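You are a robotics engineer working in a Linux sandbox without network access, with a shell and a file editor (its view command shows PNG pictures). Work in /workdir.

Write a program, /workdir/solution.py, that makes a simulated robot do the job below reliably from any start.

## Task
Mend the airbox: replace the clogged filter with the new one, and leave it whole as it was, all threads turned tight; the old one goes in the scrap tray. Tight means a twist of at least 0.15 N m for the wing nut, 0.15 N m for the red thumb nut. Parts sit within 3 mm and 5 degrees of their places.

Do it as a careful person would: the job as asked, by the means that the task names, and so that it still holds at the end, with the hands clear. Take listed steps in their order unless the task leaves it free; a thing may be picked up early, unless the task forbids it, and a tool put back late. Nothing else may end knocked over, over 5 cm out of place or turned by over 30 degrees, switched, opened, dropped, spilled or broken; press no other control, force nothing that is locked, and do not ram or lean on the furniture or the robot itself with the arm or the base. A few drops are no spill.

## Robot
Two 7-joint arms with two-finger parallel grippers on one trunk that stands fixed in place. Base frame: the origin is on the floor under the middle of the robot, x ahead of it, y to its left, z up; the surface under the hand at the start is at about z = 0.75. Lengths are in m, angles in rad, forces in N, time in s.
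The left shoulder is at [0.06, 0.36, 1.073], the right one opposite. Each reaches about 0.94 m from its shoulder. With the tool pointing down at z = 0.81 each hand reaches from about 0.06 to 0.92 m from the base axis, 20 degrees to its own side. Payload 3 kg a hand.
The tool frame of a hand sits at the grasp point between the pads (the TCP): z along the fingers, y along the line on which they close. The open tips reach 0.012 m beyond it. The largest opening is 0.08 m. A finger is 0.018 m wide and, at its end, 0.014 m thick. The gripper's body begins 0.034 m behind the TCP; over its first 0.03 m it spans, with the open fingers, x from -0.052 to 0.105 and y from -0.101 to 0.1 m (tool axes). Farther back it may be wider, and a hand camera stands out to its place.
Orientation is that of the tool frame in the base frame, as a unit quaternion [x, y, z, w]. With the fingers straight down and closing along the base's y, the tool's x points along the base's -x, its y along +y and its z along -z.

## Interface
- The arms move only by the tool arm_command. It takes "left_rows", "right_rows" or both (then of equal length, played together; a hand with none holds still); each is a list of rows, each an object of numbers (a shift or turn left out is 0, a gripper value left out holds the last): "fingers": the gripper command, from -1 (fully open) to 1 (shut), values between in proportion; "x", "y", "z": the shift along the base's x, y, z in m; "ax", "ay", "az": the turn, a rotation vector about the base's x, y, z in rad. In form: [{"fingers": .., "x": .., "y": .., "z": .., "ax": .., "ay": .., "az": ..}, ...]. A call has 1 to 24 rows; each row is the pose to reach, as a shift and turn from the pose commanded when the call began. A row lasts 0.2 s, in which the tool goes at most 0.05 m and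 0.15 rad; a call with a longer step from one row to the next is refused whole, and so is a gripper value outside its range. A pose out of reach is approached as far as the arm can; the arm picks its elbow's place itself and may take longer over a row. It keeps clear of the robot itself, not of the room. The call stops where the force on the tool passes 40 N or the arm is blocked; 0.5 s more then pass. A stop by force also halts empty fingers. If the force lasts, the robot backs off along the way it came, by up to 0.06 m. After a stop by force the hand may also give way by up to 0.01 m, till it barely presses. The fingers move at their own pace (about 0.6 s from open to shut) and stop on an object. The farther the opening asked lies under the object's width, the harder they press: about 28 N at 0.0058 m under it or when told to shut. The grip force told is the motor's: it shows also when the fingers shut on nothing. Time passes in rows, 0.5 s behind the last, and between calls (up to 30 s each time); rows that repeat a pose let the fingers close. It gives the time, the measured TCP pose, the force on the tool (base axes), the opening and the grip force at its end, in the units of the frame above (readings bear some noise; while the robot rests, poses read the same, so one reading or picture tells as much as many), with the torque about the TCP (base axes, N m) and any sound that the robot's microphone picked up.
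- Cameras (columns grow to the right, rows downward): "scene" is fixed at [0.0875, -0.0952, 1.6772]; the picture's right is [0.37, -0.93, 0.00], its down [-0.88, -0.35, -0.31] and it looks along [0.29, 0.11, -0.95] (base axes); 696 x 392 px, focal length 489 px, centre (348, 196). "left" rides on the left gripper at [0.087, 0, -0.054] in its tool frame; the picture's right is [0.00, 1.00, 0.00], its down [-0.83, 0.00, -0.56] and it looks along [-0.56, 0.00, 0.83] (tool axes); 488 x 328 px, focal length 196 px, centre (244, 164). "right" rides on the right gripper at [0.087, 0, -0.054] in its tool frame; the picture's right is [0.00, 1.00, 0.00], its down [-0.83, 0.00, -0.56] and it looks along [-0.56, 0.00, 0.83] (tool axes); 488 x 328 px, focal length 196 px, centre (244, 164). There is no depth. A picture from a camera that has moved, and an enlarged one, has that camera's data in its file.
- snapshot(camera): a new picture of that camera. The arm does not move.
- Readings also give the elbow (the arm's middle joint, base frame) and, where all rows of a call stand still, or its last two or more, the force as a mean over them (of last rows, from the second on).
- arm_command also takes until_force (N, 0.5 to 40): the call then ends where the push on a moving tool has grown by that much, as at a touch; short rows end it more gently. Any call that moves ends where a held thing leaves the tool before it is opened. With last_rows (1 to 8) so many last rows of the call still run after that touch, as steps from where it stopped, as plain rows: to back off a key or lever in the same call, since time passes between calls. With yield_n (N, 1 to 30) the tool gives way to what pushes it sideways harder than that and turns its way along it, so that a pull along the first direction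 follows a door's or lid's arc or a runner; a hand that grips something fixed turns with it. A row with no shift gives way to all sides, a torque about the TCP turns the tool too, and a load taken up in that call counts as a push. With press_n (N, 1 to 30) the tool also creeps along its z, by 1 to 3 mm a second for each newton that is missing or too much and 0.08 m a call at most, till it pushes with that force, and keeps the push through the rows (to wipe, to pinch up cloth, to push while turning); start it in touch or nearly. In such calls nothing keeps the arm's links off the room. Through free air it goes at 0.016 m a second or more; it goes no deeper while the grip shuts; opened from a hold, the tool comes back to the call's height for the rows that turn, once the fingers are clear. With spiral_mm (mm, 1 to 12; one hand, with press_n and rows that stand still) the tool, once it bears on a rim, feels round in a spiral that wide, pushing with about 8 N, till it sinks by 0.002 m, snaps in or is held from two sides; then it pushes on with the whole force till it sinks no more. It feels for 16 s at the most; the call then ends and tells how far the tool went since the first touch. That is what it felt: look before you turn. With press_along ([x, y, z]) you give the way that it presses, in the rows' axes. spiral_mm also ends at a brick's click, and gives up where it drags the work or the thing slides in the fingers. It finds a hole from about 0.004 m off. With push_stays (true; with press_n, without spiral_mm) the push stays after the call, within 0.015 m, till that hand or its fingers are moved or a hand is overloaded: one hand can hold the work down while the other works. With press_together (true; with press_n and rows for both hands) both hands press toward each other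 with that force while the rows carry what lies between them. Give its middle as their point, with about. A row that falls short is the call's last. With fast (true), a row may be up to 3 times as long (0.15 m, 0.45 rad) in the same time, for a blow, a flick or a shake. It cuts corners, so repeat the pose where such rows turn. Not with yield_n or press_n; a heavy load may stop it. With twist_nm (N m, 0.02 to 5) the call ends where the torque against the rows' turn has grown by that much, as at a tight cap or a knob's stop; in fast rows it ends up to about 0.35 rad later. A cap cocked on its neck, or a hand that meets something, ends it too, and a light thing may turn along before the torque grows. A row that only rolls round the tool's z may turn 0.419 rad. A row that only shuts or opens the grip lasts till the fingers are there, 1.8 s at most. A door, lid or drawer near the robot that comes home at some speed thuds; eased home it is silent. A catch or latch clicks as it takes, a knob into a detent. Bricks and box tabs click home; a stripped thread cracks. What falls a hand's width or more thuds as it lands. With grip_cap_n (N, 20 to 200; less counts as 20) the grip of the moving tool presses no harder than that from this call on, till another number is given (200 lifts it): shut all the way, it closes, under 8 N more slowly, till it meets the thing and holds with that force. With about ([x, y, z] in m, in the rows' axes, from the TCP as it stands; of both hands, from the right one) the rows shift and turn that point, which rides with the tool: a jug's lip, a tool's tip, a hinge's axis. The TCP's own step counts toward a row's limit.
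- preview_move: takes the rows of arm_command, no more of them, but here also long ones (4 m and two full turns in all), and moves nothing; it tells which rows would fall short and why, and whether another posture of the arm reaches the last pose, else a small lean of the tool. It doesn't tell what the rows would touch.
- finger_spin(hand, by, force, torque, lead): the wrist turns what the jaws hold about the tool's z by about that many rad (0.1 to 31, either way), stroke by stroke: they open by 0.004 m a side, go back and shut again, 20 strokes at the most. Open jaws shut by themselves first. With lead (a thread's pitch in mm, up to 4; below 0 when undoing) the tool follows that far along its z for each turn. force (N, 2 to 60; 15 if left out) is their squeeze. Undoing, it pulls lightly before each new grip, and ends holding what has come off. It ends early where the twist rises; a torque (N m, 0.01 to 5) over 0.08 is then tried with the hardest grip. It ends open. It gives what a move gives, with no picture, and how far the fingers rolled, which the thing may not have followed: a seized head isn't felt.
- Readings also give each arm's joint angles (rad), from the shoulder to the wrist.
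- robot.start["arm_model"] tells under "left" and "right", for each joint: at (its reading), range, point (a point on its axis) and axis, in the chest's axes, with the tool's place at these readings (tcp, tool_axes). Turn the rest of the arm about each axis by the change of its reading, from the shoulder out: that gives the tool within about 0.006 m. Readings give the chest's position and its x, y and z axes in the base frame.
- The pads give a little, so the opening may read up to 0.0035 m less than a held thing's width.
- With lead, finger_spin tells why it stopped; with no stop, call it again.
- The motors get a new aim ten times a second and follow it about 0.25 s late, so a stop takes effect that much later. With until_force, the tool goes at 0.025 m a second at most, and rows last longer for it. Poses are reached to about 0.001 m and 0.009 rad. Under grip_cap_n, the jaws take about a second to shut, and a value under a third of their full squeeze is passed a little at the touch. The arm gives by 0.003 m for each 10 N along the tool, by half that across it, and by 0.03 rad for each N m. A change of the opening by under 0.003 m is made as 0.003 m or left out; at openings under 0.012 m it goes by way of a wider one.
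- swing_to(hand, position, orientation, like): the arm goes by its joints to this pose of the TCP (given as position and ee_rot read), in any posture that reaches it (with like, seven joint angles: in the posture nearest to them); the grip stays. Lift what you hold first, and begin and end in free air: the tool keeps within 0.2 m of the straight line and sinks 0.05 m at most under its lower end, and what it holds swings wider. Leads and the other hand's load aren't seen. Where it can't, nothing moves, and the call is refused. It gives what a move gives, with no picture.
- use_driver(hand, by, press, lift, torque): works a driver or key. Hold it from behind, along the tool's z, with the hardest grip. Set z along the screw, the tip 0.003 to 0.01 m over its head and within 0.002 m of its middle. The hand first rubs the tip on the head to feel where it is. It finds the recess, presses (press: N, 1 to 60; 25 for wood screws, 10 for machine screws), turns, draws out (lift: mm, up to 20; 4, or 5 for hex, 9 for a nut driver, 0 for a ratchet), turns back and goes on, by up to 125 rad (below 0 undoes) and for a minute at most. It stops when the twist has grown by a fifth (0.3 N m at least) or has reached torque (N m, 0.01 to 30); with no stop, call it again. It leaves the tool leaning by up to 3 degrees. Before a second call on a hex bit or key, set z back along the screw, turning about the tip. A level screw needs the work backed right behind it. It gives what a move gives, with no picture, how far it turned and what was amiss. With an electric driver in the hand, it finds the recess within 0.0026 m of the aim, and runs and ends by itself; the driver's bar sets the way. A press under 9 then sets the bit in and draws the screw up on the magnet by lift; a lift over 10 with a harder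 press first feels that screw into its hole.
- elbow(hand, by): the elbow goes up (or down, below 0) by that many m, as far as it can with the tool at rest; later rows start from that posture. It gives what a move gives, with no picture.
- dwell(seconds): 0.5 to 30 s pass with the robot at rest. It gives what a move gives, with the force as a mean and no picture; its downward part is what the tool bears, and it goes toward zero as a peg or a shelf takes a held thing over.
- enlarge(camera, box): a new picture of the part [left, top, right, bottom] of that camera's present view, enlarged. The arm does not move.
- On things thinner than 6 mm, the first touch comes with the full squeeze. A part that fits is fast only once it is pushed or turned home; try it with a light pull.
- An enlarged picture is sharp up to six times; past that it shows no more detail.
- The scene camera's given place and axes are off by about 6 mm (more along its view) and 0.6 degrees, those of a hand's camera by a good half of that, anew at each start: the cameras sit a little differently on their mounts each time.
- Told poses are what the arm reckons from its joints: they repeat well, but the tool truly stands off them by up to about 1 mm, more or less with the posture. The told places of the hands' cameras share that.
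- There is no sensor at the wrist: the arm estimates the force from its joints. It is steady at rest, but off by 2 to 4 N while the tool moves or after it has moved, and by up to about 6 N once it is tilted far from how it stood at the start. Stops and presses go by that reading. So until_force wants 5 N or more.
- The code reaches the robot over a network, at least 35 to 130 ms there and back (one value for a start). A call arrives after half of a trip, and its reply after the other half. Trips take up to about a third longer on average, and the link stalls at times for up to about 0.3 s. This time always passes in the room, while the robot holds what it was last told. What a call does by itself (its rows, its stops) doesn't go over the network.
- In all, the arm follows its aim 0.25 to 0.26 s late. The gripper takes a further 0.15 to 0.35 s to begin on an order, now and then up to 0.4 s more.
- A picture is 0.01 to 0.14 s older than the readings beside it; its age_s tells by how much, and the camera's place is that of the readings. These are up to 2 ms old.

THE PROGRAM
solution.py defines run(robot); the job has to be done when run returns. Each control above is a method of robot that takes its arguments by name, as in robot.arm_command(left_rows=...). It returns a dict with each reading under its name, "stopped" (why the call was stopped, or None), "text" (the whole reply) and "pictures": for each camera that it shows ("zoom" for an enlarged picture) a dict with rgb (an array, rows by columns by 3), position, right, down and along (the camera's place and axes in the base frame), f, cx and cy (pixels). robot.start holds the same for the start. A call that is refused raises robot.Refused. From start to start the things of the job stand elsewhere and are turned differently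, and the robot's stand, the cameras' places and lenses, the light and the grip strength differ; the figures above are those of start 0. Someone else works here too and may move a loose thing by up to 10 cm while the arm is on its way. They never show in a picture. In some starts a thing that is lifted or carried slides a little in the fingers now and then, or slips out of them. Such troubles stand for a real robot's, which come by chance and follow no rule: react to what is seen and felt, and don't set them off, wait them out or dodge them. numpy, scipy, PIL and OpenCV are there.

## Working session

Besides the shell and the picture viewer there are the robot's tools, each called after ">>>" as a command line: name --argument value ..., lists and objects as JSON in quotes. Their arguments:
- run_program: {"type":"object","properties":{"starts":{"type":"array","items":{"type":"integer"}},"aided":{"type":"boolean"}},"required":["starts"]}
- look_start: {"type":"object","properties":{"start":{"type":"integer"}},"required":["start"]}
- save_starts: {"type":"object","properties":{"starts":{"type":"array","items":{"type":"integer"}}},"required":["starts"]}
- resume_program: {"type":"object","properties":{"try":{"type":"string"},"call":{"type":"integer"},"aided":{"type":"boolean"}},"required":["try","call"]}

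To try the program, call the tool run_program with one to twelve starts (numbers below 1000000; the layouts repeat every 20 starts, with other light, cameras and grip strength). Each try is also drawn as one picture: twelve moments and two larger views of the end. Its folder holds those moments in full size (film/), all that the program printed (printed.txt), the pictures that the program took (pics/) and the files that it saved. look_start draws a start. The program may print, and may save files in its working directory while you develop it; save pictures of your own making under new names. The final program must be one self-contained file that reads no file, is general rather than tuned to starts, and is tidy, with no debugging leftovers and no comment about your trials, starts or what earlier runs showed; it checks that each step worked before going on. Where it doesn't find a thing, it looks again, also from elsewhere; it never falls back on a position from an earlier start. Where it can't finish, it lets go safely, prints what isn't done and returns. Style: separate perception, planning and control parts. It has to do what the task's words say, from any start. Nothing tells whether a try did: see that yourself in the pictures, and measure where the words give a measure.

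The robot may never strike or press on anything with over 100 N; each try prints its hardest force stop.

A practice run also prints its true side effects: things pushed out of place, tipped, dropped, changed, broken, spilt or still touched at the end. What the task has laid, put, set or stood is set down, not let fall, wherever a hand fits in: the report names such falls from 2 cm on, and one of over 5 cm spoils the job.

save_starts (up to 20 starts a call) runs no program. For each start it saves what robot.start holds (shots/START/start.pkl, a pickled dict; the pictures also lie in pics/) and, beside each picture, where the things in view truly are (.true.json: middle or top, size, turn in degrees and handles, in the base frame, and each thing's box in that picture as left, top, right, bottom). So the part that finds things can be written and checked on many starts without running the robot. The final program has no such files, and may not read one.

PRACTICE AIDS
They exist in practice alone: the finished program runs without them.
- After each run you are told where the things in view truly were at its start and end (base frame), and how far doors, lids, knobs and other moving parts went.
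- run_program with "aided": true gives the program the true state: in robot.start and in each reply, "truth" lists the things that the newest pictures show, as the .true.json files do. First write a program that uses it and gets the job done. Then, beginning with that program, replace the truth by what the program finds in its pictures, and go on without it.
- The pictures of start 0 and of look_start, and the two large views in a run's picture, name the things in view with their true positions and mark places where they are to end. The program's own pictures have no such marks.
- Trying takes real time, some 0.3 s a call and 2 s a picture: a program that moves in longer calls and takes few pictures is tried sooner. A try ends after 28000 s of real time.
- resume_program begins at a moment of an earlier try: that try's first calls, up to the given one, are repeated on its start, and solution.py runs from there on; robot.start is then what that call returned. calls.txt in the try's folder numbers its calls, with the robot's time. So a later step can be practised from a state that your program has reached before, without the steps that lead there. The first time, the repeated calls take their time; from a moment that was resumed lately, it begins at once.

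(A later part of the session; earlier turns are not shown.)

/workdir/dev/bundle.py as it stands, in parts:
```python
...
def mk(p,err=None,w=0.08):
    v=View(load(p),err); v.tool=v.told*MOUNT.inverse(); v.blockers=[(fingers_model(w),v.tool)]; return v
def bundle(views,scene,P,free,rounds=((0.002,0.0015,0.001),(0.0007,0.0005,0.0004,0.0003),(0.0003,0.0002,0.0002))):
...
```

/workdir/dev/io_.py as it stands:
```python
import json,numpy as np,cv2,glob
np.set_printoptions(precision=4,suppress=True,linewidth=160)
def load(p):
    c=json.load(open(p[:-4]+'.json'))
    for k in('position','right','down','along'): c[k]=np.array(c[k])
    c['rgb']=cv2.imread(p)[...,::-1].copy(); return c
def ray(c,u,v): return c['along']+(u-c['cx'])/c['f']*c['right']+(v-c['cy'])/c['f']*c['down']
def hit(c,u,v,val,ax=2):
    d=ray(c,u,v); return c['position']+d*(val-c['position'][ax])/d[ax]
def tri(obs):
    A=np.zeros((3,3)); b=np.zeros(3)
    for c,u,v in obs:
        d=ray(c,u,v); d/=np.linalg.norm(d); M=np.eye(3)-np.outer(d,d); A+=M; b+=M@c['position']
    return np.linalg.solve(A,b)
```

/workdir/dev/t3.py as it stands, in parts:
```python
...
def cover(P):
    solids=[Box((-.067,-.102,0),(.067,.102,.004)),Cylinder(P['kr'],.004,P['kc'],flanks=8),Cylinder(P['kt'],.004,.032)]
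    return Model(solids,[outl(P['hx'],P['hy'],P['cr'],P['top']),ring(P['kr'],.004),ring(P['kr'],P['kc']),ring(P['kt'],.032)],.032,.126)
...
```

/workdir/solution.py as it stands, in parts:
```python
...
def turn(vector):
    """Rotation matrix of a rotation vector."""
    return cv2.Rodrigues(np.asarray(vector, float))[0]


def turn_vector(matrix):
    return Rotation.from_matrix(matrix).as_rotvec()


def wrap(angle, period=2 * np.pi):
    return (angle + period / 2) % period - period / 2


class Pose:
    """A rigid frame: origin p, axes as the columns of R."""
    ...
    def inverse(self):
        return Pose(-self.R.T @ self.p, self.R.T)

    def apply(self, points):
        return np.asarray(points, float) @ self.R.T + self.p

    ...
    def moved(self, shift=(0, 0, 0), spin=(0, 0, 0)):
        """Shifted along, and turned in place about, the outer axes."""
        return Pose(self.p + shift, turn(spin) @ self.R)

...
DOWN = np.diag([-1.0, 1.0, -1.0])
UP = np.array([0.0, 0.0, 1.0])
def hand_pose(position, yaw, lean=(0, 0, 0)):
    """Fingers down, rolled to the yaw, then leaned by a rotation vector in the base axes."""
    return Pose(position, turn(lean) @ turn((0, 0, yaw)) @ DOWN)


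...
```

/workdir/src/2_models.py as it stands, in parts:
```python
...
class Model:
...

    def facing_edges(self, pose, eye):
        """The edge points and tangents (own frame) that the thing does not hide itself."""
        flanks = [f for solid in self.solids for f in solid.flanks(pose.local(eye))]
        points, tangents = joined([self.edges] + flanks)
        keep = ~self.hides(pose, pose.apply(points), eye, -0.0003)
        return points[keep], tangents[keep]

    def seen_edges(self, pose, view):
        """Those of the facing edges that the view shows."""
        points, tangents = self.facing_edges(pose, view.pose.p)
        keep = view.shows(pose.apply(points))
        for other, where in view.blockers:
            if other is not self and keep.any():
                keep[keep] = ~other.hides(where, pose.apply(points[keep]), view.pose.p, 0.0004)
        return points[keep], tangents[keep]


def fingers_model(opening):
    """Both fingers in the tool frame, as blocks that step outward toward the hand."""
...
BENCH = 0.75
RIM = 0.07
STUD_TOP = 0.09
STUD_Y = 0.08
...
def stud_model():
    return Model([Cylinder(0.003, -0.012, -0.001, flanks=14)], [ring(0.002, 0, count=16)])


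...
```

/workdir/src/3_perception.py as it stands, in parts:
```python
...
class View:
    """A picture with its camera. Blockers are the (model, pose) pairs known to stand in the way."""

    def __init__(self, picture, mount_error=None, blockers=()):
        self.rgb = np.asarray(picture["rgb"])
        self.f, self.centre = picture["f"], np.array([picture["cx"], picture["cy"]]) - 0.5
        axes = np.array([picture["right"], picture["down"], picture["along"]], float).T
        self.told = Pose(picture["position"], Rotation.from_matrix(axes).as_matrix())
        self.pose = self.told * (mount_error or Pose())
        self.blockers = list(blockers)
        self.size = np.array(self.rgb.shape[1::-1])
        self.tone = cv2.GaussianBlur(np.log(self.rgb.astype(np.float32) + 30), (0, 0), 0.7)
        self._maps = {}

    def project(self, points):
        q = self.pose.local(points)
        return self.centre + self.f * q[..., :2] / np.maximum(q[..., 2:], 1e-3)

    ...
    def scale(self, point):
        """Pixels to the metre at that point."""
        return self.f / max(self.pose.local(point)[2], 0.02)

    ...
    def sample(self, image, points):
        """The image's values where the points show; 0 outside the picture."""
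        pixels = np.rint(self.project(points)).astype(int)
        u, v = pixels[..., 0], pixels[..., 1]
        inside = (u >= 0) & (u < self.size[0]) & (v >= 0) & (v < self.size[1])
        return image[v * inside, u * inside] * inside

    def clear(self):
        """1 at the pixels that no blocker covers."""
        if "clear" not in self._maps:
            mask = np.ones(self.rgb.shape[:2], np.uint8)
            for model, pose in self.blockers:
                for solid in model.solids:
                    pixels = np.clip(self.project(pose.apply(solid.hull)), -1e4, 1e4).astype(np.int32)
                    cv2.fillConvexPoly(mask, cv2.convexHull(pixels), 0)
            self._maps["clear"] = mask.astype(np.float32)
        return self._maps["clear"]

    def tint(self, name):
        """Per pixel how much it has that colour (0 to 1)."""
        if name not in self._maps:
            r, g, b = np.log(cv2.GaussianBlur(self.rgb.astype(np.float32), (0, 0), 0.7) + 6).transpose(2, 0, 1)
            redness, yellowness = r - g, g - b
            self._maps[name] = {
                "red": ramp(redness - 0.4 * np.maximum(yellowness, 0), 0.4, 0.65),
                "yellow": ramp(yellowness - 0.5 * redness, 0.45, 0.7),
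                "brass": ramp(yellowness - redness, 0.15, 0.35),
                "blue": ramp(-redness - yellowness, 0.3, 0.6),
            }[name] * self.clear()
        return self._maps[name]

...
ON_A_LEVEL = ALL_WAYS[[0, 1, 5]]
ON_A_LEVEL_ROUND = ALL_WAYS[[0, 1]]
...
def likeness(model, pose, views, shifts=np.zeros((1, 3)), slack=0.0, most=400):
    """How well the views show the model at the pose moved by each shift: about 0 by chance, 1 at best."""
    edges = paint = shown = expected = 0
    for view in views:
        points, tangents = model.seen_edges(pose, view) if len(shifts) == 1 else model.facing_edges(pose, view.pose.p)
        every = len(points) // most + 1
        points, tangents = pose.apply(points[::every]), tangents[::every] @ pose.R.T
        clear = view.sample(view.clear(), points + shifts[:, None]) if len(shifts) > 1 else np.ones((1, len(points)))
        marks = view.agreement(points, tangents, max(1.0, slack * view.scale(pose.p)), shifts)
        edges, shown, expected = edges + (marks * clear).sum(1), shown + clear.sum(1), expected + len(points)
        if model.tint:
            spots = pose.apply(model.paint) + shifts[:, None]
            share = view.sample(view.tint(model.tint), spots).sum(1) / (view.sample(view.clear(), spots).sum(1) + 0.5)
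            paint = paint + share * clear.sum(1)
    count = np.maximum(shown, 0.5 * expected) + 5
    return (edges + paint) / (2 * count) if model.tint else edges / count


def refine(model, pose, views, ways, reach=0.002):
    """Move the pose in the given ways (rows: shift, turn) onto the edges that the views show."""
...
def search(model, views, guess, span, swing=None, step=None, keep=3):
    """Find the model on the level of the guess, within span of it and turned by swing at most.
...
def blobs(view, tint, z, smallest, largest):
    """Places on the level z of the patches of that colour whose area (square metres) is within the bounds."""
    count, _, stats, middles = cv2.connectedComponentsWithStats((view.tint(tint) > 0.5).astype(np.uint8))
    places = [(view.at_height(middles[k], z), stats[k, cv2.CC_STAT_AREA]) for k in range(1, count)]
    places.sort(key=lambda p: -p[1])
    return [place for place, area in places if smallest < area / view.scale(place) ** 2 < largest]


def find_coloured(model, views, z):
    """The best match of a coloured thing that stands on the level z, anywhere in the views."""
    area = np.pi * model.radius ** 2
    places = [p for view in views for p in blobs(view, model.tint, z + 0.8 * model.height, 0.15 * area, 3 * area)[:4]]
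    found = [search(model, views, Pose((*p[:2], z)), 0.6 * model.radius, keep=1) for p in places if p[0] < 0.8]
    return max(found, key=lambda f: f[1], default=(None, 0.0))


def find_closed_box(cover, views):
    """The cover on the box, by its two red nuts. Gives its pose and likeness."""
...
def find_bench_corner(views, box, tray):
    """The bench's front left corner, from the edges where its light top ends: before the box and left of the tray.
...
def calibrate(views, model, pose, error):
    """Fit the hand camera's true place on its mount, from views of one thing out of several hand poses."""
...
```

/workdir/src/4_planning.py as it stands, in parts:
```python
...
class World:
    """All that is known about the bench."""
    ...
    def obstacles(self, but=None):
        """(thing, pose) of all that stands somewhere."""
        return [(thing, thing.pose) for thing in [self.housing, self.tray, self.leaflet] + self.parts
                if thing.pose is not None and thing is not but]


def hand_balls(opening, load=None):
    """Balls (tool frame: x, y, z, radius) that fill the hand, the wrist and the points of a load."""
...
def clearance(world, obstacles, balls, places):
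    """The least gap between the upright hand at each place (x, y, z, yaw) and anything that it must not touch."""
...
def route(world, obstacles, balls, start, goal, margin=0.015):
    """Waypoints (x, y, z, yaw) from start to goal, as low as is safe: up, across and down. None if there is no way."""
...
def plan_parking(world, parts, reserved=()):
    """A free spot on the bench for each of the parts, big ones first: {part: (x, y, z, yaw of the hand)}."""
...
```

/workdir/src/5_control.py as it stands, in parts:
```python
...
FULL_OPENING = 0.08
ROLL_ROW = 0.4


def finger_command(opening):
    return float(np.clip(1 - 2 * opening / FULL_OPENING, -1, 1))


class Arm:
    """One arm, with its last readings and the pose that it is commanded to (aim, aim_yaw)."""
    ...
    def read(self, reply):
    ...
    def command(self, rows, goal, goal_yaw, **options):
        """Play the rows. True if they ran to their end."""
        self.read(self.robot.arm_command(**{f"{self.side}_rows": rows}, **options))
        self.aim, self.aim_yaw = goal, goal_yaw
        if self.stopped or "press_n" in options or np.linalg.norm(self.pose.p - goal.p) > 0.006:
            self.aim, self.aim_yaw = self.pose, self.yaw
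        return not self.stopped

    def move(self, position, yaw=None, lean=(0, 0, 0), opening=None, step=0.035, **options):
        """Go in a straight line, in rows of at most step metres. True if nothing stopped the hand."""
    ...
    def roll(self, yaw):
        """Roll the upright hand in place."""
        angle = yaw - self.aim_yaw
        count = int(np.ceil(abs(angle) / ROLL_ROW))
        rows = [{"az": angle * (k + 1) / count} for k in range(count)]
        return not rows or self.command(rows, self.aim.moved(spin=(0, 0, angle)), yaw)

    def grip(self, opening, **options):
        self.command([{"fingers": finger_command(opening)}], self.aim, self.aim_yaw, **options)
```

View /tmp/a.png

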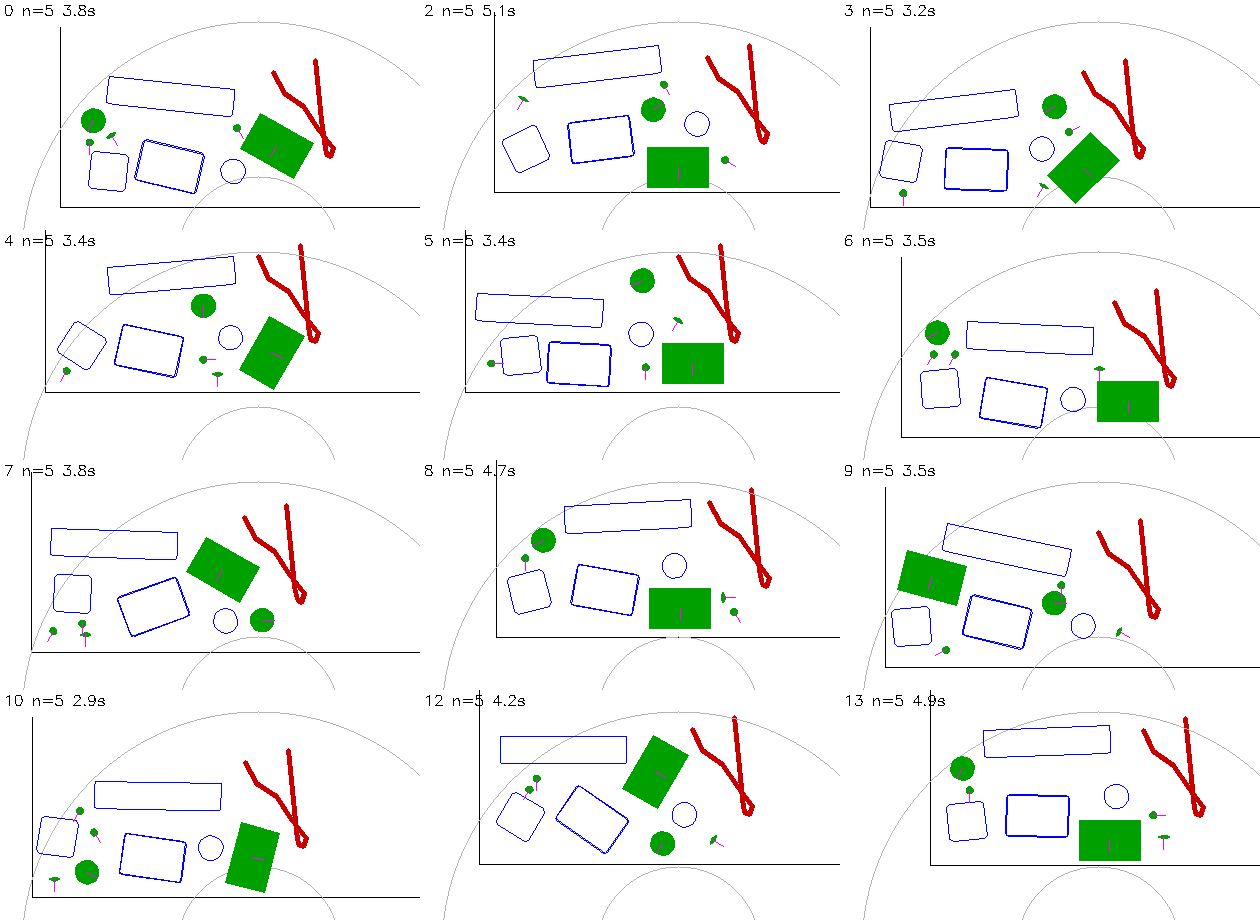

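```bash
cd /workdir; python3 - <<'E'
s=open('src/3_perception.py').read()
s=s.replace('''    """A picture with its camera. Blockers are the (model, pose) pairs known to stand in the way."""

    def __init__(self, picture, mount_error=None, blockers=()):''','''    """A picture with its camera, and the (model, pose) pairs that ride on the hand or stand about."""

    def __init__(self, picture, mount_error=None, riders=(), others=()):''')
s=s.replace("        self.blockers = list(blockers)\n","        self.riders, self.blockers = list(riders), [*riders, *others]\n")
a=s.index('    def clear(self)'); b=s.index('    def tint(')
s=s[:a]+'''    def clear(self, but=None):
        """1 at the pixels that nothing on the hand covers."""
        riders = [(model, pose) for model, pose in self.riders if model is not but]
        key = ("clear", len(riders))
        if key not in self._maps:
            mask = np.ones(self.rgb.shape[:2], np.uint8)
            for model, pose in riders:
                for solid in model.solids:
                    pixels = np.clip(self.project(pose.apply(solid.hull)), -1e4, 1e4).astype(np.int32)
                    cv2.fillConvexPoly(mask, cv2.convexHull(pixels), 0)
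            self._maps[key] = mask.astype(np.float32)
        return self._maps[key]

'''+s[b:]
s=s.replace("            }[name] * self.clear()","            }[name]")
s=s.replace('''        clear = view.sample(view.clear(), points + shifts[:, None]) if len(shifts) > 1 else np.ones((1, len(points)))
''','''        mask = view.clear(model)
        clear = view.sample(mask, points + shifts[:, None]) if len(shifts) > 1 else np.ones((1, len(points)))
''')
s=s.replace("share = view.sample(view.tint(model.tint), spots).sum(1) / (view.sample(view.clear(), spots).sum(1) + 0.5)","share = view.sample(view.tint(model.tint) * mask, spots).sum(1) / (view.sample(mask, spots).sum(1) + 0.5)")
s=s.replace("(view.tint(tint) > 0.5)","(view.tint(tint) * view.clear() > 0.5)")
s+='''class Camera:
    """A hand camera, with what has been learnt about its place on the mount."""

    def __init__(self, robot, name):
        self.robot, self.name, self.error = robot, name, Pose()

    def view(self, riders, others):
        return View(self.robot.snapshot(camera=self.name)["pictures"][self.name], self.error, riders, others)

    def close_up(self, view, point, radius):
        """An enlarged picture of the ball of that radius, while the hand still stands as for the view."""
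        half = view.size / view.size[1] * np.clip(radius * view.scale(point), view.size[1] / 12, view.size[1] / 2)
        middle = np.clip(view.project(point) + 0.5, half, view.size - half)
        box = np.rint(np.r_[middle - half, middle + half]).astype(int).tolist()
        picture = self.robot.enlarge(camera=self.name, box=box)["pictures"]["zoom"]
        return View(picture, self.error, view.riders, view.blockers[len(view.riders):])


'''
open('src/3_perception.py','w').write(s)

s=open('src/2_models.py').read()
s=s.replace('''            if other is not self and keep.any():
''','''            if other is not self and keep.any() and other.near_sight(where, pose.p, self.radius + self.height, view.pose.p):
''')
s=s.replace('''    def facing_edges(''','''    def near_sight(self, pose, point, radius, eye):
        """Could this thing, at that pose, hide any of the ball round the point?"""
        way = eye - point
        share = np.clip((pose.p - point) @ way / (way @ way), 0, 1)
        return np.linalg.norm(point + share * way - pose.p) < radius + np.linalg.norm(self.hull, axis=1).max()

    def facing_edges(''')
open('src/2_models.py','w').write(s)

s=open('src/5_control.py').read()
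s+='''E'''
s=s[:-1].rstrip()+'''

    def lower(self, position, yaw=None, lean=(0, 0, 0), **options):
        """Like move, but it makes up for how far the hand now stands beside its aim."""
        lag = np.clip(self.aim.p - self.pose.p, -0.0015, 0.0015) * (1, 1, 0)
        return self.move(np.asarray(position) + lag, yaw, lean, **options)

    def regrip(self, opening, position, yaw, sweep=0.0):
        """Open, go to the position and roll to the yaw, shut, and then roll by the sweep, all in one call."""
        shift = dict(zip("xyz", (position - self.aim.p).tolist()))
        back = yaw - self.aim_yaw
        rows = [{"fingers": finger_command(opening)}, shift]
        rows += [{**shift, "az": a} for a in steps(0, back, ROLL_ROW)]
        rows += [{**shift, "az": back, "fingers": 1}]
        rows += [{**shift, "az": a} for a in steps(back, back + sweep, ROLL_ROW)]
        return self.command(rows, Pose(position, turn((0, 0, back + sweep)) @ self.aim.R), yaw + sweep)

    def twist_pressing(self, angle, step, press, **options):
        """Roll by the angle in rows of that step while pressing down, so that the work stays put."""
        rows = [{"az": 0.0}] * 2 + [{"az": a} for a in steps(0, angle, step)]
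        return self.command(rows, self.aim.moved(spin=(0, 0, angle)), self.aim_yaw + angle, press_n=press, **options)

    @property
    def middle_yaw(self):
        """The yaw at which the wrist stands in the middle of its range."""
        return self.yaw + self.wrist - WRIST_MIDDLE


'''
s=s.replace('''ROLL_ROW = 0.4
''','''ROLL_ROW = 0.405
WRIST_MIDDLE = -0.785


def steps(start, end, most):
    """Even steps from start (left out) to end."""
    return np.linspace(start, end, int(np.ceil(abs(end - start) / most)) + 1)[1:].tolist()
''')
s=s.replace('''        count = int(np.ceil(abs(angle) / ROLL_ROW))
        rows = [{"az": angle * (k + 1) / count} for k in range(count)]
''','''        rows = [{"az": a} for a in steps(0, angle, ROLL_ROW)]
''')
open('src/5_control.py','w').write(s)
E
cat > src/6_job.py <<'E'
# ----------------------------------------------------------------------------
# The job
# ----------------------------------------------------------------------------

PITCH = 0.001 / (2 * np.pi)  # metres that a nut travels per radian
THREAD = 39.0  # radians from tight to off
HOVER = 0.045


class Failure(Exception):
    """The job cannot go on."""


class Slipped(Exception):
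    """The held part has left the fingers."""


class Job:
    def __init__(self, robot):
        self.arm, self.spare = Arm(robot, "right"), Arm(robot, "left")
        self.camera = Camera(robot, "right")
        self.world = world = World()
        self.held = self.hold = None
        self.spots = {}
        self.seats = {world.cover: (0, 0, RIM), world.plate: (0, 0, 0.062), world.wing_nut: (0, 0, 0.077),
                      world.old_filter: (0, 0, 0.004), world.new_filter: (0, 0, 0.004),
                      world.thumb_nuts[0]: (0, -STUD_Y, 0.074), world.thumb_nuts[1]: (0, STUD_Y, 0.074)}
        self.inside = []

    # Looking

    def view(self):
        riders = [(fingers_model(self.arm.opening), self.arm.pose)]
        if self.held:
            riders.append((self.held.model, self.arm.pose * self.hold))
        return self.camera.view(riders, [(thing.model, pose) for thing, pose in self.world.obstacles()])

    def seat(self, part):
        return self.world.housing.pose * Pose(self.seats[part])

    def set_housing(self, pose):
        """Note where the housing stands; the parts in it go along."""
        change = pose * self.world.housing.pose.inverse()
        self.world.housing.pose = pose
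        for part in self.inside:
            part.pose = change * part.pose

    def survey(self):
        world, arm = self.world, self.arm
        self.spare.move((*self.spare.aim.p[:2], 1.15))
        self.spare.move((0.32, 0.58, 1.15), 0)
        arm.move((*arm.aim.p[:2], 1.12))
        views = []
        for y in (-0.2, 0.03):
            arm.move((0.42, y, 1.10), 0, (0, 0.3, 0))
            views.append(self.view())
        box, score = find_closed_box(world.cover.model, views)
        close = []
        for y, z, roll in ((0, 0.18, 0), (0, 0.09, 0), (0, 0.09, np.pi), (0, 0.09, np.pi / 2), (STUD_Y, 0.07, 0), (-STUD_Y, 0.07, 0)):
            if abs(box.yaw + roll - arm.aim_yaw) > 1:
                arm.roll(box.yaw + roll)
            arm.move(box.apply((0, y, z)), box.yaw + roll)
            close.append(self.view())
            close.append(self.camera.close_up(close[-1], box.apply((0, 0, 0.02)), 0.045))
        self.camera.error, box = calibrate(views + close, world.cover.model, box, Pose())
        world.housing.pose = box.moved((0, 0, -RIM))
        self.inside = [world.cover, *world.thumb_nuts]
        for part in self.inside:
            part.pose = self.seat(part)
        world.tray.pose, _ = find_coloured(world.tray.model, views, BENCH)
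        world.new_filter.pose, _ = find_coloured(world.new_filter.model, views, BENCH)
        world.corner, _ = find_bench_corner(views, box, world.tray.pose)
        world.leaflet.pose, _ = search(world.leaflet.model, views, Pose((box.p[0] + 0.28, box.p[1], BENCH)), 0.18, 0.35)
        self.spots = plan_parking(world, world.parts[:5])

    def details(self, thing, pose):
        """The balls (middle, radius) that are worth a close-up."""
        if thing is self.world.housing:
            return [(pose.apply((0, y, 0.08)), 0.02) for y in (-STUD_Y, STUD_Y)]
        if thing is self.world.cover:
            return [(pose.apply((0, 0, 0.02)), 0.04)]
        if thing is self.world.tray:
            return []
        return [(pose.apply((0, 0, 0.7 * thing.model.height)), thing.model.radius + 0.008)]

    def sight(self, thing, view=None, span=0.012, swing=0.15):
        """Look for the thing near where it is thought to be. Gives its pose, or None."""
        view = view or self.view()
        pose, score = search(thing.model, [view], thing.pose, span, swing)
        if score > 0.2:
            views = [view] + [self.camera.close_up(view, *ball) for ball in self.details(thing, pose)]
            pose = refine(thing.model, pose, views, ON_A_LEVEL if thing.model.symmetry else ON_A_LEVEL_ROUND, 0.001)
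            score = likeness(thing.model, pose, views)[0]
        note("sight", thing, pose, score)
        return pose if score > 0.35 else None

    def locate(self, thing, view=None, swing=0.15):
        """Update the thing's pose. True if it was where it was thought to be."""
        pose = self.sight(thing, view, swing=swing)
        near = pose is not None
        if not near:
            self.arm.move(self.arm.aim.p + (0, 0, 0.09))
            pose = self.sight(thing, span=0.13, swing=np.pi)
            if pose is None:
                raise Failure(f"the {thing.name} was not found")
        if thing is self.world.housing:
            self.set_housing(pose)
        elif thing is self.world.cover and thing in self.inside:
            self.set_housing(pose.moved((0, 0, -RIM)))
        else:
            thing.pose = pose
        return near

    def measure_hold(self, view):
        """Find how the part lies in the fingers."""
        part = self.held
        pose = self.arm.pose * self.hold
        views = [view] + [self.camera.close_up(view, *ball) for ball in self.details(part, pose)]
        x, y, z = self.arm.pose.R.T
        ways = [np.r_[x, 0, 0, 0], np.r_[y, 0, 0, 0], np.r_[z, 0, 0, 0], np.r_[0, 0, 0, y]]
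        if part is self.world.cover:
            ways += [np.r_[0, 0, 0, z], np.r_[0, 0, 0, x]]
        pose = refine(part.model, pose, views, np.array(ways), 0.0015)
        score = likeness(part.model, pose, views)[0]
        self.hold = self.arm.pose.inverse() * pose
        note("hold", part, pose, score, self.hold)

    # Moving

    def check_hold(self):
        if self.held and abs(self.arm.opening - self.held.width) > 0.004:
            raise Slipped

    def travel(self, goal, opening=None):
        """Go to the place (x, y, z, yaw) over or round all that is known."""
        arm = self.arm
        if opening is not None and abs(opening - arm.opening) > 0.003:
            arm.grip(opening)
        way = route(self.world, self.world.obstacles(), hand_balls(arm.opening, self.held), (*arm.aim.p, arm.aim_yaw), goal)
        if way is None:
            raise Failure("no safe way for the hand")
        for place in way:
            if np.abs(place - (*arm.aim.p, arm.aim_yaw)).max() > 0.001:
                if np.linalg.norm(place[:3] - arm.aim.p) < 0.01 and abs(place[3] - arm.aim_yaw) > 0.5:
                    arm.roll(place[3])
                went = arm.move(place[:3], place[3], step=0.03)
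                self.check_hold()
                if not went:
                    raise Failure(f"the hand was stopped on its way: {arm.stopped}")

    def grip_yaw(self, part):
        """The hand's yaw for taking the part."""
        world = self.world
        if part in self.inside:
            return part.pose.yaw if part is world.cover else world.housing.pose.yaw
        yaws = part.pose.yaw + np.array([-np.pi, 0, np.pi]) if part.model.symmetry else np.arange(-2, 6) * np.pi / 6
        places = np.array([(*part.pose.p[:2], part.pose.p[2] + part.grip_z, yaw) for yaw in yaws if -1.3 < yaw < 3.2])
        gaps = np.min([clearance(world, world.obstacles(but=part), hand_balls(part.ready), places + (0, 0, rise, 0))
                       for rise in (0, HOVER, 0.11)], axis=0)
        return places[np.argmax(np.minimum(gaps, 0.03) - 0.002 * np.abs(places[:, 3])), 3]

    def reach_for(self, part, yaw=None):
        """Find the part and bring the open fingers round it."""
        arm = self.arm
        for _ in range(5):
            hand_yaw = self.grip_yaw(part) if yaw is None else yaw
            self.travel((*part.pose.p[:2], part.pose.p[2] + part.grip_z + HOVER, hand_yaw), part.ready)
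            if not self.locate(part, swing=np.pi if part is self.world.wing_nut else 0.15):
                continue
            if part.model.symmetry:
                hand_yaw += wrap(part.pose.yaw - hand_yaw, np.pi)
            goal = part.pose.p + part.grip_z * UP
            arm.move(goal + 0.035 * UP, hand_yaw)
            arm.move(goal + 0.022 * UP)
            if arm.lower(goal, until_force=8, step=0.004):
                return
            arm.move(goal + HOVER * UP)
        raise Failure(f"the hand did not get round the {part.name}")

    def shut_on(self, part):
        self.arm.grip(part.width + 0.009 if part.spread else 0.0)
        return abs(self.arm.opening - part.width) < 0.003

    def take_over(self, part):
        """The part is in the fingers from now on."""
        hold = self.arm.pose.inverse() * part.pose
        self.held = part
        self.hold = Pose((hold.p[0], 0, hold.p[2]), DOWN)
        part.pose = None
        if part in self.inside:
            self.inside.remove(part)

    def lift_clear(self, rise):
        went = self.arm.move(self.arm.aim.p + rise * UP, step=0.012)
        self.check_hold()
        return went

    def pick(self, part):
        for _ in range(3):
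            self.reach_for(part)
            if self.shut_on(part):
                inside = part in self.inside
                underside = part.pose.p[2]
                self.take_over(part)
                self.lift_clear(BENCH + STUD_TOP + 0.018 - underside if inside else 0.02)
                return
            self.arm.grip(part.ready)
            self.arm.move(self.arm.aim.p + HOVER * UP)
        raise Failure(f"the {part.name} could not be gripped")

    def let_go(self, pose):
        part, self.held = self.held, None
        self.arm.grip(0.008 if part.spread else part.ready)
        part.pose = pose
        self.arm.move(self.arm.aim.p + HOVER * UP, step=0.015)

    def tool_for(self, underside, yaw):
        """The TCP's position, yaw and lean that bring the held part upright onto the point."""
        level = hand_pose((0, 0, 0), yaw)
        axis = (level * self.hold).R[:, 2]
        lean = np.cross(axis, UP)
        if np.linalg.norm(lean) < 0.025:
            lean = np.zeros(3)
        return np.asarray(underside) - hand_pose((0, 0, 0), yaw, lean).apply(self.hold.p), yaw, lean

    def touch_down(self, underside, yaw, start):
        """Lower the part from start metres over the point until it bears. Gives how far over the point that is."""
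        arm = self.arm
        position, yaw, lean = self.tool_for(underside, yaw)
        if arm.lower(position + start * UP, yaw, lean, until_force=7, step=0.005):
            arm.lower(position - 0.002 * UP, yaw, lean, until_force=6, step=0.0015)
        self.check_hold()
        return arm.pose.p[2] - position[2]

    def set_down(self, point, yaw):
        part = self.held
        self.travel((point[0], point[1], point[2] + part.grip_z + HOVER, yaw))
        self.measure_hold(self.view())
        gap = self.touch_down(point, yaw, 0.004)
        note("down", part, gap)
        if gap > 0.003:
            raise Failure(f"something is in the way of the {part.name}")
        self.let_go(Pose.level(*point, yaw))

    def park(self):
        spot = self.spots[self.held]
        self.set_down((spot[0], spot[1], BENCH), spot[3])

    def scrap(self):
        tray = self.world.tray
        for _ in range(3):
            self.travel((*tray.pose.p[:2], BENCH + 0.11, 0.0))
            if self.locate(tray):
                break
        self.set_down(tray.pose.p + 0.004 * UP, 0.0)

    def fit(self, yaw=None, rest=0.0):
        """Put the held part over its stud and lower it until it lies rest metres over its seat."""
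        part, arm, world = self.held, self.arm, self.world
        top = BENCH + STUD_TOP
        for attempt in range(5):
            hand_yaw = world.housing.pose.yaw if yaw is None else yaw
            rise = 0.05 if part is world.cover else 0.025
            self.travel((*self.seat(part).p[:2], top + part.grip_z + rise, hand_yaw))
            view = self.view()
            if not self.locate(world.cover if world.cover in self.inside else world.housing, view):
                continue
            self.measure_hold(view)
            seat = self.seat(part)
            if part in world.thumb_nuts:
                tip = Pose((*seat.p[:2], top))
                stud = stud_model()
                zoom = self.camera.close_up(view, tip.p, 0.01)
                found, score = search(stud, [zoom], tip, 0.003)
                note("stud", (found.p - tip.p) * 1000, score)
                seat = seat.moved(found.p - tip.p)
            if part is world.cover:
                hand_yaw = seat.yaw - (hand_pose((0, 0, 0), 0) * self.hold).yaw
            point = seat.p + rest * UP
            position, hand_yaw, lean = self.tool_for((*point[:2], top), hand_yaw)
            arm.move(position + 0.018 * UP, hand_yaw, lean)
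            arm.move(position + 0.009 * UP, hand_yaw, lean)
            arm.lower(position + 0.003 * UP, hand_yaw, lean)
            note("over", (arm.pose.p - position) * 1000)
            if arm.lower(position - 0.004 * UP, hand_yaw, lean, until_force=6, step=0.0015):
                gap = self.touch_down(point, hand_yaw, min(0.004, top - 0.004 - point[2]))
            else:
                gap = arm.pose.p[2] - position[2] + top - point[2]
            note("fit", part, gap, (arm.pose.p - position)[:2] * 1000)
            if gap < 0.002:
                return seat
            arm.move(position + 0.015 * UP, hand_yaw, lean, step=0.01)
        raise Failure(f"the {part.name} does not go onto its stud")

    def install(self, part):
        self.pick(part)
        seat = self.fit()
        self.let_go(seat)
        self.inside.append(part)

    # Threads

    def stroke_of(self, nut):
        """The sweep of one stroke, and the yaw in its middle."""
        return (np.pi if nut is self.world.wing_nut else 4.0), self.arm.middle_yaw

    def unscrew(self, nut):
        arm = self.arm
        sweep, middle = self.stroke_of(nut)
        self.reach_for(nut)
        seated = nut.pose.p + nut.grip_z * UP
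        if not self.shut_on(nut):
            raise Failure(f"the {nut.name} could not be gripped")
        middle = arm.middle_yaw
        start = arm.yaw
        arm.twist_pressing(0.8, 0.1, 20)
        arm.roll(middle + sweep / 2)
        turned = arm.yaw - start
        while turned < THREAD + 2:
            arm.regrip(nut.ready, seated + min(turned + sweep / 2, THREAD) * PITCH * UP, arm.aim_yaw - sweep, sweep)
            turned += sweep
        nut.pose = nut.pose.moved(THREAD * PITCH * UP)
        self.take_over(nut)
        if not arm.move(arm.aim.p + 0.014 * UP, until_force=8, step=0.002):
            raise Failure(f"the {nut.name} does not come off")
        self.lift_clear(0.015)

    def screw_on(self, nut):
        arm = self.arm
        self.pick(nut)
        seat = self.fit(rest=THREAD * PITCH)
        sweep, middle = self.stroke_of(nut)
        seated = np.r_[arm.pose.p[:2], arm.pose.p[2] - THREAD * PITCH]
        self.held, nut.pose = None, seat
        self.inside.append(nut)
        start = arm.yaw
        arm.twist_pressing(min(middle - sweep / 2 - start, -0.3), 0.2, 6)
        turned = start - arm.yaw
        while turned < THREAD - 4 - sweep:
            arm.regrip(nut.ready, seated + (THREAD - turned - sweep / 2) * PITCH * UP, arm.aim_yaw + sweep, -sweep)
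            turned += sweep
            note("turned", nut, turned, peek=True)
        for _ in range(6):
            arm.regrip(nut.ready, seated + max(THREAD - turned, 0) * PITCH * UP, arm.aim_yaw + np.pi)
            start = arm.yaw
            free = arm.twist_pressing(-np.pi, 0.145, 20, twist_nm=0.3)
            turned += start - arm.yaw
            note("turned", nut, turned, peek=True)
            if not free:
                break
        for _ in range(2):
            start = arm.yaw
            arm.twist_pressing(-0.4, 0.02, 22, twist_nm=0.3, push_stays=True)
            note("last", nut, start - arm.yaw, peek=True)
        arm.grip(nut.ready)
        arm.move(arm.aim.p + HOVER * UP, step=0.015)

    def run(self):
        world = self.world
        self.survey()
        for nut in world.thumb_nuts:
            self.unscrew(nut)
            self.park()
        self.pick(world.cover)
        self.park()
        self.inside = [world.wing_nut, world.plate, world.old_filter]
        for part in self.inside:
            part.pose = self.seat(part)
        self.unscrew(world.wing_nut)
        self.park()
        self.pick(world.plate)
        self.park()
        self.pick(world.old_filter)
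        self.scrap()
        self.install(world.new_filter)
        self.install(world.plate)
        self.screw_on(world.wing_nut)
        self.install(world.cover)
        for nut in world.thumb_nuts:
            self.screw_on(nut)
        self.travel((*world.housing.pose.p[:2], 1.0, 0.0))
        self.view()


def run(robot):
    try:
        Job(robot).run()
    except Failure as failure:
        print("Not done:", failure)
E
cat > dev/spy.py <<'E'


# ---- dev only ----
import pickle, traceback, time
np.set_printoptions(precision=2, suppress=True, linewidth=200)
class Spy:
    def __init__(s, robot):
        s.r = robot; s.start = robot.start; s.Refused = robot.Refused; s.n = 0; s.truth = robot.start.get('truth') or []; s.f = open('log.txt', 'w'); s.t = 0; s.T = {}
    def log(s, *a): print(*a, file=s.f, flush=True)
    def __getattr__(s, name):
        def call(**kw):
            s.n += 1
            r = getattr(s.r, name)(**kw)
            for p in (r.get('pictures') or {}).values(): p['tag'] = s.n
            if 'truth' in r and name == 'snapshot':
                s.truth = r['truth']
                for t in s.truth:
                    if 'centre' in t and any(k in t['name'] for k in ('new filter', 'tray', 'leaflet', 'filter housing')):
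                        o = s.T.get(t['name'])
                        if o and np.abs(np.subtract(o['centre'], t['centre'])).max() > 0.008: s.log('   MOVED', s.n, t['name'], o['centre'], o['yaw'], t['centre'], t['yaw'])
                        s.T[t['name']] = t
            if 'right_position' in r and 'left_rows' not in kw:
                s.t = r['t']; o = {k: v for k, v in kw.items() if not k.endswith('rows')}
                g = lambda k: r['right_' + k]
                s.log(f"  c{s.n} t{r['t']:.0f} n{len(kw.get('right_rows', []))} {o or ''} p{g('position')} y{Pose(R=Rotation.from_quat(g('ee_rot')).as_matrix()).yaw:.2f} F{g('contact_force')} Mz{g('moment')[2]} w{g('grip_width')} g{g('grip_force')}", (r['stopped'] or '')[:45], r.get('heard') or '')
            return r
        return call
SPY = None; REC = []
KEY = {'cover': 'cover', 'housing': 'filter housing', 'scrap tray': 'scrap tray'}
def truth_of(thing, near):
    key = KEY.get(thing.name, 'thumb' if 'thumb' in thing.name else thing.name)
    c = [t for t in SPY.truth if key in t['name'] and 'centre' in t]
    return min(c, key=lambda t: np.linalg.norm(np.array(t['centre'])[:2] - near[:2]), default=None)
def note(what, *a, peek=False):
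    out = []; thing = None
    for x in a:
        if isinstance(x, Thing): thing = x; out.append(x.name)
        elif isinstance(x, Pose) and thing is not None and x is a[1]:
            t = truth_of(thing, x.p); mid = x.apply((0.014 * (thing.name == 'housing'), 0, (thing.model.height if thing.name != 'housing' else .09) / 2))
            out.append(f"at{np.round(x.p, 4).tolist()} yaw{np.degrees(x.yaw):.1f}" + (f" err{(mid - t['centre']) * 1000} tyaw{t['yaw'] + 90} tilt{t['tilt']}" if t else ''))
        elif isinstance(x, Pose): out.append(f"p{x.p * 1000} r{np.degrees(turn_vector(x.R @ DOWN))}")
        elif isinstance(x, float): out.append(f"{x:.4f}")
        else: out.append(str(x))
    if peek and SPY.start.get('truth') is not None:
        SPY.snapshot(camera='right'); t = truth_of(thing, JOB.arm.pose.p); h = truth_of(JOB.world.housing, JOB.arm.pose.p)
        out.append(f"T{t and (t['centre'], t['yaw'], t['tilt'])} H{h and (h['centre'][:2], h['yaw'])}")
    SPY.log(f"{what} c{SPY.n}", *out)
_vi = View.__init__
def _view_init(self, picture, *a, **k):
    _vi(self, picture, *a, **k)
    if 'tag' in picture:
        names = {id(t.model): t.name for t in JOB.world.parts + [JOB.world.housing, JOB.world.tray, JOB.world.leaflet]}
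        pk = lambda L: [(names.get(id(m), 'fingers'), p.p, p.R) for m, p in L]
        REC.append(dict(tag=picture['tag'], err=(JOB.camera.error.p, JOB.camera.error.R), opening=JOB.arm.opening, riders=pk(self.riders), others=pk(self.blockers[len(self.riders):]), truth=SPY.truth))
View.__init__ = _view_init
_ji = Job.__init__
def _job_init(self, robot):
    global JOB
    JOB = self; _ji(self, robot)
Job.__init__ = _job_init
_run = run
def run(robot):
    global SPY
    SPY = Spy(robot); t0 = time.process_time()
    try: _run(SPY)
    except Exception:
        SPY.log(traceback.format_exc()); print(traceback.format_exc()[-300:])
    pickle.dump(REC, open('views.pkl', 'wb')); print(f'cpu {time.process_time() - t0:.0f}')
E
cat > dev/build.sh <<'E'
cd /workdir; cat src/[1-9]_*.py dev/spy.py $1 > solution.py; python3 -c "import solution"
E
sed -i 's/v.blockers=\[(fingers_model(w),v.tool)\]/v.blockers=[(fingers_model(w),v.tool)]; v.riders=list(v.blockers)/' dev/bundle.py
sh dev/build.sh
```

```text
(no output)
```

>>> run_program --starts '[0,2,4,7]' --aided true

```text
start 0: the program ran to its end; ended at 275 s after 134 calls; force stops 2, the hardest at 40 N; side effects: none; picture: runs/012_start0/film.png
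truly, at the start (base frame, m): air filter housing middle [0.377, -0.069, 0.795], turned -103.0 degrees; new filter middle [0.349, -0.277, 0.779], turned -87.0 degrees; housing cover middle [0.364, -0.065, 0.836], turned -103.0 degrees; red thumb nut middle [0.382, 0.012, 0.833], turned -103.0 degrees; red thumb nut middle [0.345, -0.143, 0.833], turned -103.0 degrees; scrap tray top [0.348, 0.138, 0.754], turned -95.0 degrees; scrap tray middle [0.348, 0.138, 0.765], turned -95.0 degrees; airbox leaflet middle [0.647, -0.074, 0.883], turned -96.0 degrees
truly, at the end (base frame, m): air filter housing middle [0.364, -0.063, 0.795], turned -92.0 degrees; new filter middle [0.349, -0.277, 0.779], turned -87.0 degrees; filter end plate middle [0.35, -0.062, 0.819], turned -159.0 degrees; housing cover middle [0.432, -0.423, 0.766], turned -120.0 degrees; wing nut middle [0.35, -0.063, 0.835], turned 75.0 degrees; red thumb nut middle [0.445, 0.202, 0.759], turned 174.0 degrees; red thumb nut middle [0.493, -0.291, 0.759], turned -165.0 degrees; clogged filter middle [0.35, -0.063, 0.783], turned 25.0 degrees; scrap tray middle [0.348, 0.138, 0.765], turned -95.0 degrees; airbox leaflet middle [0.647, -0.074, 0.883], turned -96.0 degrees
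~~~~~~~~~~~^^^^^^^^^^^^^^^^
  File "solution.py", line 1192, in unscrew
    self.lift_clear(0.015)
    ~~~~~~~~~~~~~~~^^^^^^^
  File "solution.py", line 1061, in lift_clear
    self.check_hold()
    ~~~~~~~~~~~~~~~^^
  File "solution.py", line 998, in check_hold
    raise Slipped
<run_path>.Slipped

cpu 8

start 2: the program ran to its end; ended at 64 s after 51 calls; force stops 1, the hardest at 40 N; side effects: none; picture: runs/012_start2/film.png
truly, at the start (base frame, m): air filter housing middle [0.469, -0.102, 0.795], turned -83.0 degrees; new filter middle [0.507, -0.424, 0.779], turned -100.0 degrees; housing cover middle [0.455, -0.103, 0.836], turned -83.0 degrees; red thumb nut middle [0.445, -0.024, 0.833], turned -83.0 degrees; red thumb nut middle [0.464, -0.183, 0.833], turned -83.0 degrees; scrap tray top [0.423, 0.146, 0.754], turned -64.0 degrees; scrap tray middle [0.423, 0.146, 0.765], turned -64.0 degrees; airbox leaflet middle [0.746, -0.085, 0.883], turned -83.0 degrees
truly, at the end (base frame, m): air filter housing middle [0.468, -0.099, 0.795], turned -85.0 degrees; new filter middle [0.507, -0.424, 0.779], turned -100.0 degrees; housing cover middle [0.454, -0.1, 0.836], turned -85.0 degrees; red thumb nut middle [0.447, -0.02, 0.833], turned -86.0 degrees; red thumb nut middle [0.46, -0.179, 0.833], turned 96.0 degrees; scrap tray top [0.423, 0.146, 0.754], turned -64.0 degrees; airbox leaflet middle [0.746, -0.085, 0.883], turned -83.0 degrees; scrap tray middle [0.423, 0.146, 0.765], turned -64.0 degrees
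(nut)
    ~~~~~~~~~~~~^^^^^
  File "solution.py", line 1192, in unscrew
    self.lift_clear(0.015)
    ~~~~~~~~~~~~~~~^^^^^^^
  File "solution.py", line 1061, in lift_clear
    self.check_hold()
    ~~~~~~~~~~~~~~~^^
  File "solution.py", line 998, in check_hold
    raise Slipped
<run_path>.Slipped

cpu 8

start 4: the program ran to its end; ended at 64 s after 51 calls; force stops 1, the hardest at 40 N; side effects: none; picture: runs/012_start4/film.png
truly, at the start (base frame, m): air filter housing middle [0.531, 0.0, 0.795], turned -102.0 degrees; new filter middle [0.561, -0.269, 0.779], turned 127.0 degrees; housing cover middle [0.517, 0.003, 0.836], turned -102.0 degrees; red thumb nut middle [0.534, 0.081, 0.833], turned -102.0 degrees; red thumb nut middle [0.5, -0.075, 0.833], turned -102.0 degrees; scrap tray top [0.535, 0.227, 0.754], turned -123.0 degrees; scrap tray middle [0.535, 0.227, 0.765], turned -123.0 degrees; airbox leaflet middle [0.816, -0.068, 0.883], turned -85.0 degrees
truly, at the end (base frame, m): air filter housing middle [0.531, 0.001, 0.795], turned -103.0 degrees; new filter middle [0.561, -0.269, 0.779], turned 127.0 degrees; housing cover middle [0.518, 0.004, 0.836], turned -103.0 degrees; red thumb nut middle [0.536, 0.082, 0.833], turned -103.0 degrees; red thumb nut middle [0.499, -0.074, 0.834], turned 105.0 degrees; scrap tray top [0.535, 0.227, 0.754], turned -123.0 degrees; airbox leaflet middle [0.816, -0.068, 0.883], turned -85.0 degrees; scrap tray middle [0.535, 0.227, 0.765], turned -123.0 degrees
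(nut)
    ~~~~~~~~~~~~^^^^^
  File "solution.py", line 1192, in unscrew
    self.lift_clear(0.015)
    ~~~~~~~~~~~~~~~^^^^^^^
  File "solution.py", line 1061, in lift_clear
    self.check_hold()
    ~~~~~~~~~~~~~~~^^
  File "solution.py", line 998, in check_hold
    raise Slipped
<run_path>.Slipped

cpu 6

start 7: the program ran to its end; ended at 158 s after 83 calls; force stops 2, the hardest at 40 N; side effects: none; picture: runs/012_start7/film.png
truly, at the start (base frame, m): air filter housing middle [0.445, -0.007, 0.795], turned -70.0 degrees; new filter middle [0.383, -0.252, 0.779], turned 170.0 degrees; housing cover middle [0.431, -0.012, 0.836], turned -70.0 degrees; red thumb nut middle [0.405, 0.064, 0.833], turned -70.0 degrees; red thumb nut middle [0.458, -0.087, 0.833], turned -70.0 degrees; scrap tray top [0.474, 0.258, 0.754], turned -92.0 degrees; scrap tray middle [0.474, 0.258, 0.765], turned -92.0 degrees; airbox leaflet middle [0.689, 0.117, 0.883], turned -92.0 degrees
truly, at the end (base frame, m): air filter housing middle [0.446, -0.009, 0.795], turned -101.0 degrees; new filter middle [0.383, -0.252, 0.779], turned 170.0 degrees; housing cover middle [0.432, -0.008, 0.836], turned -101.0 degrees; red thumb nut middle [0.447, 0.072, 0.834], turned -83.0 degrees; red thumb nut middle [0.374, 0.217, 0.759], turned 169.0 degrees; scrap tray top [0.474, 0.258, 0.754], turned -92.0 degrees; scrap tray middle [0.474, 0.258, 0.765], turned -92.0 degrees; airbox leaflet middle [0.689, 0.117, 0.883], turned -92.0 degrees
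(nut)
    ~~~~~~~~~~~~^^^^^
  File "solution.py", line 1192, in unscrew
    self.lift_clear(0.015)
    ~~~~~~~~~~~~~~~^^^^^^^
  File "solution.py", line 1061, in lift_clear
    self.check_hold()
    ~~~~~~~~~~~~~~~^^
  File "solution.py", line 998, in check_hold
    raise Slipped
<run_path>.Slipped

cpu 7
```

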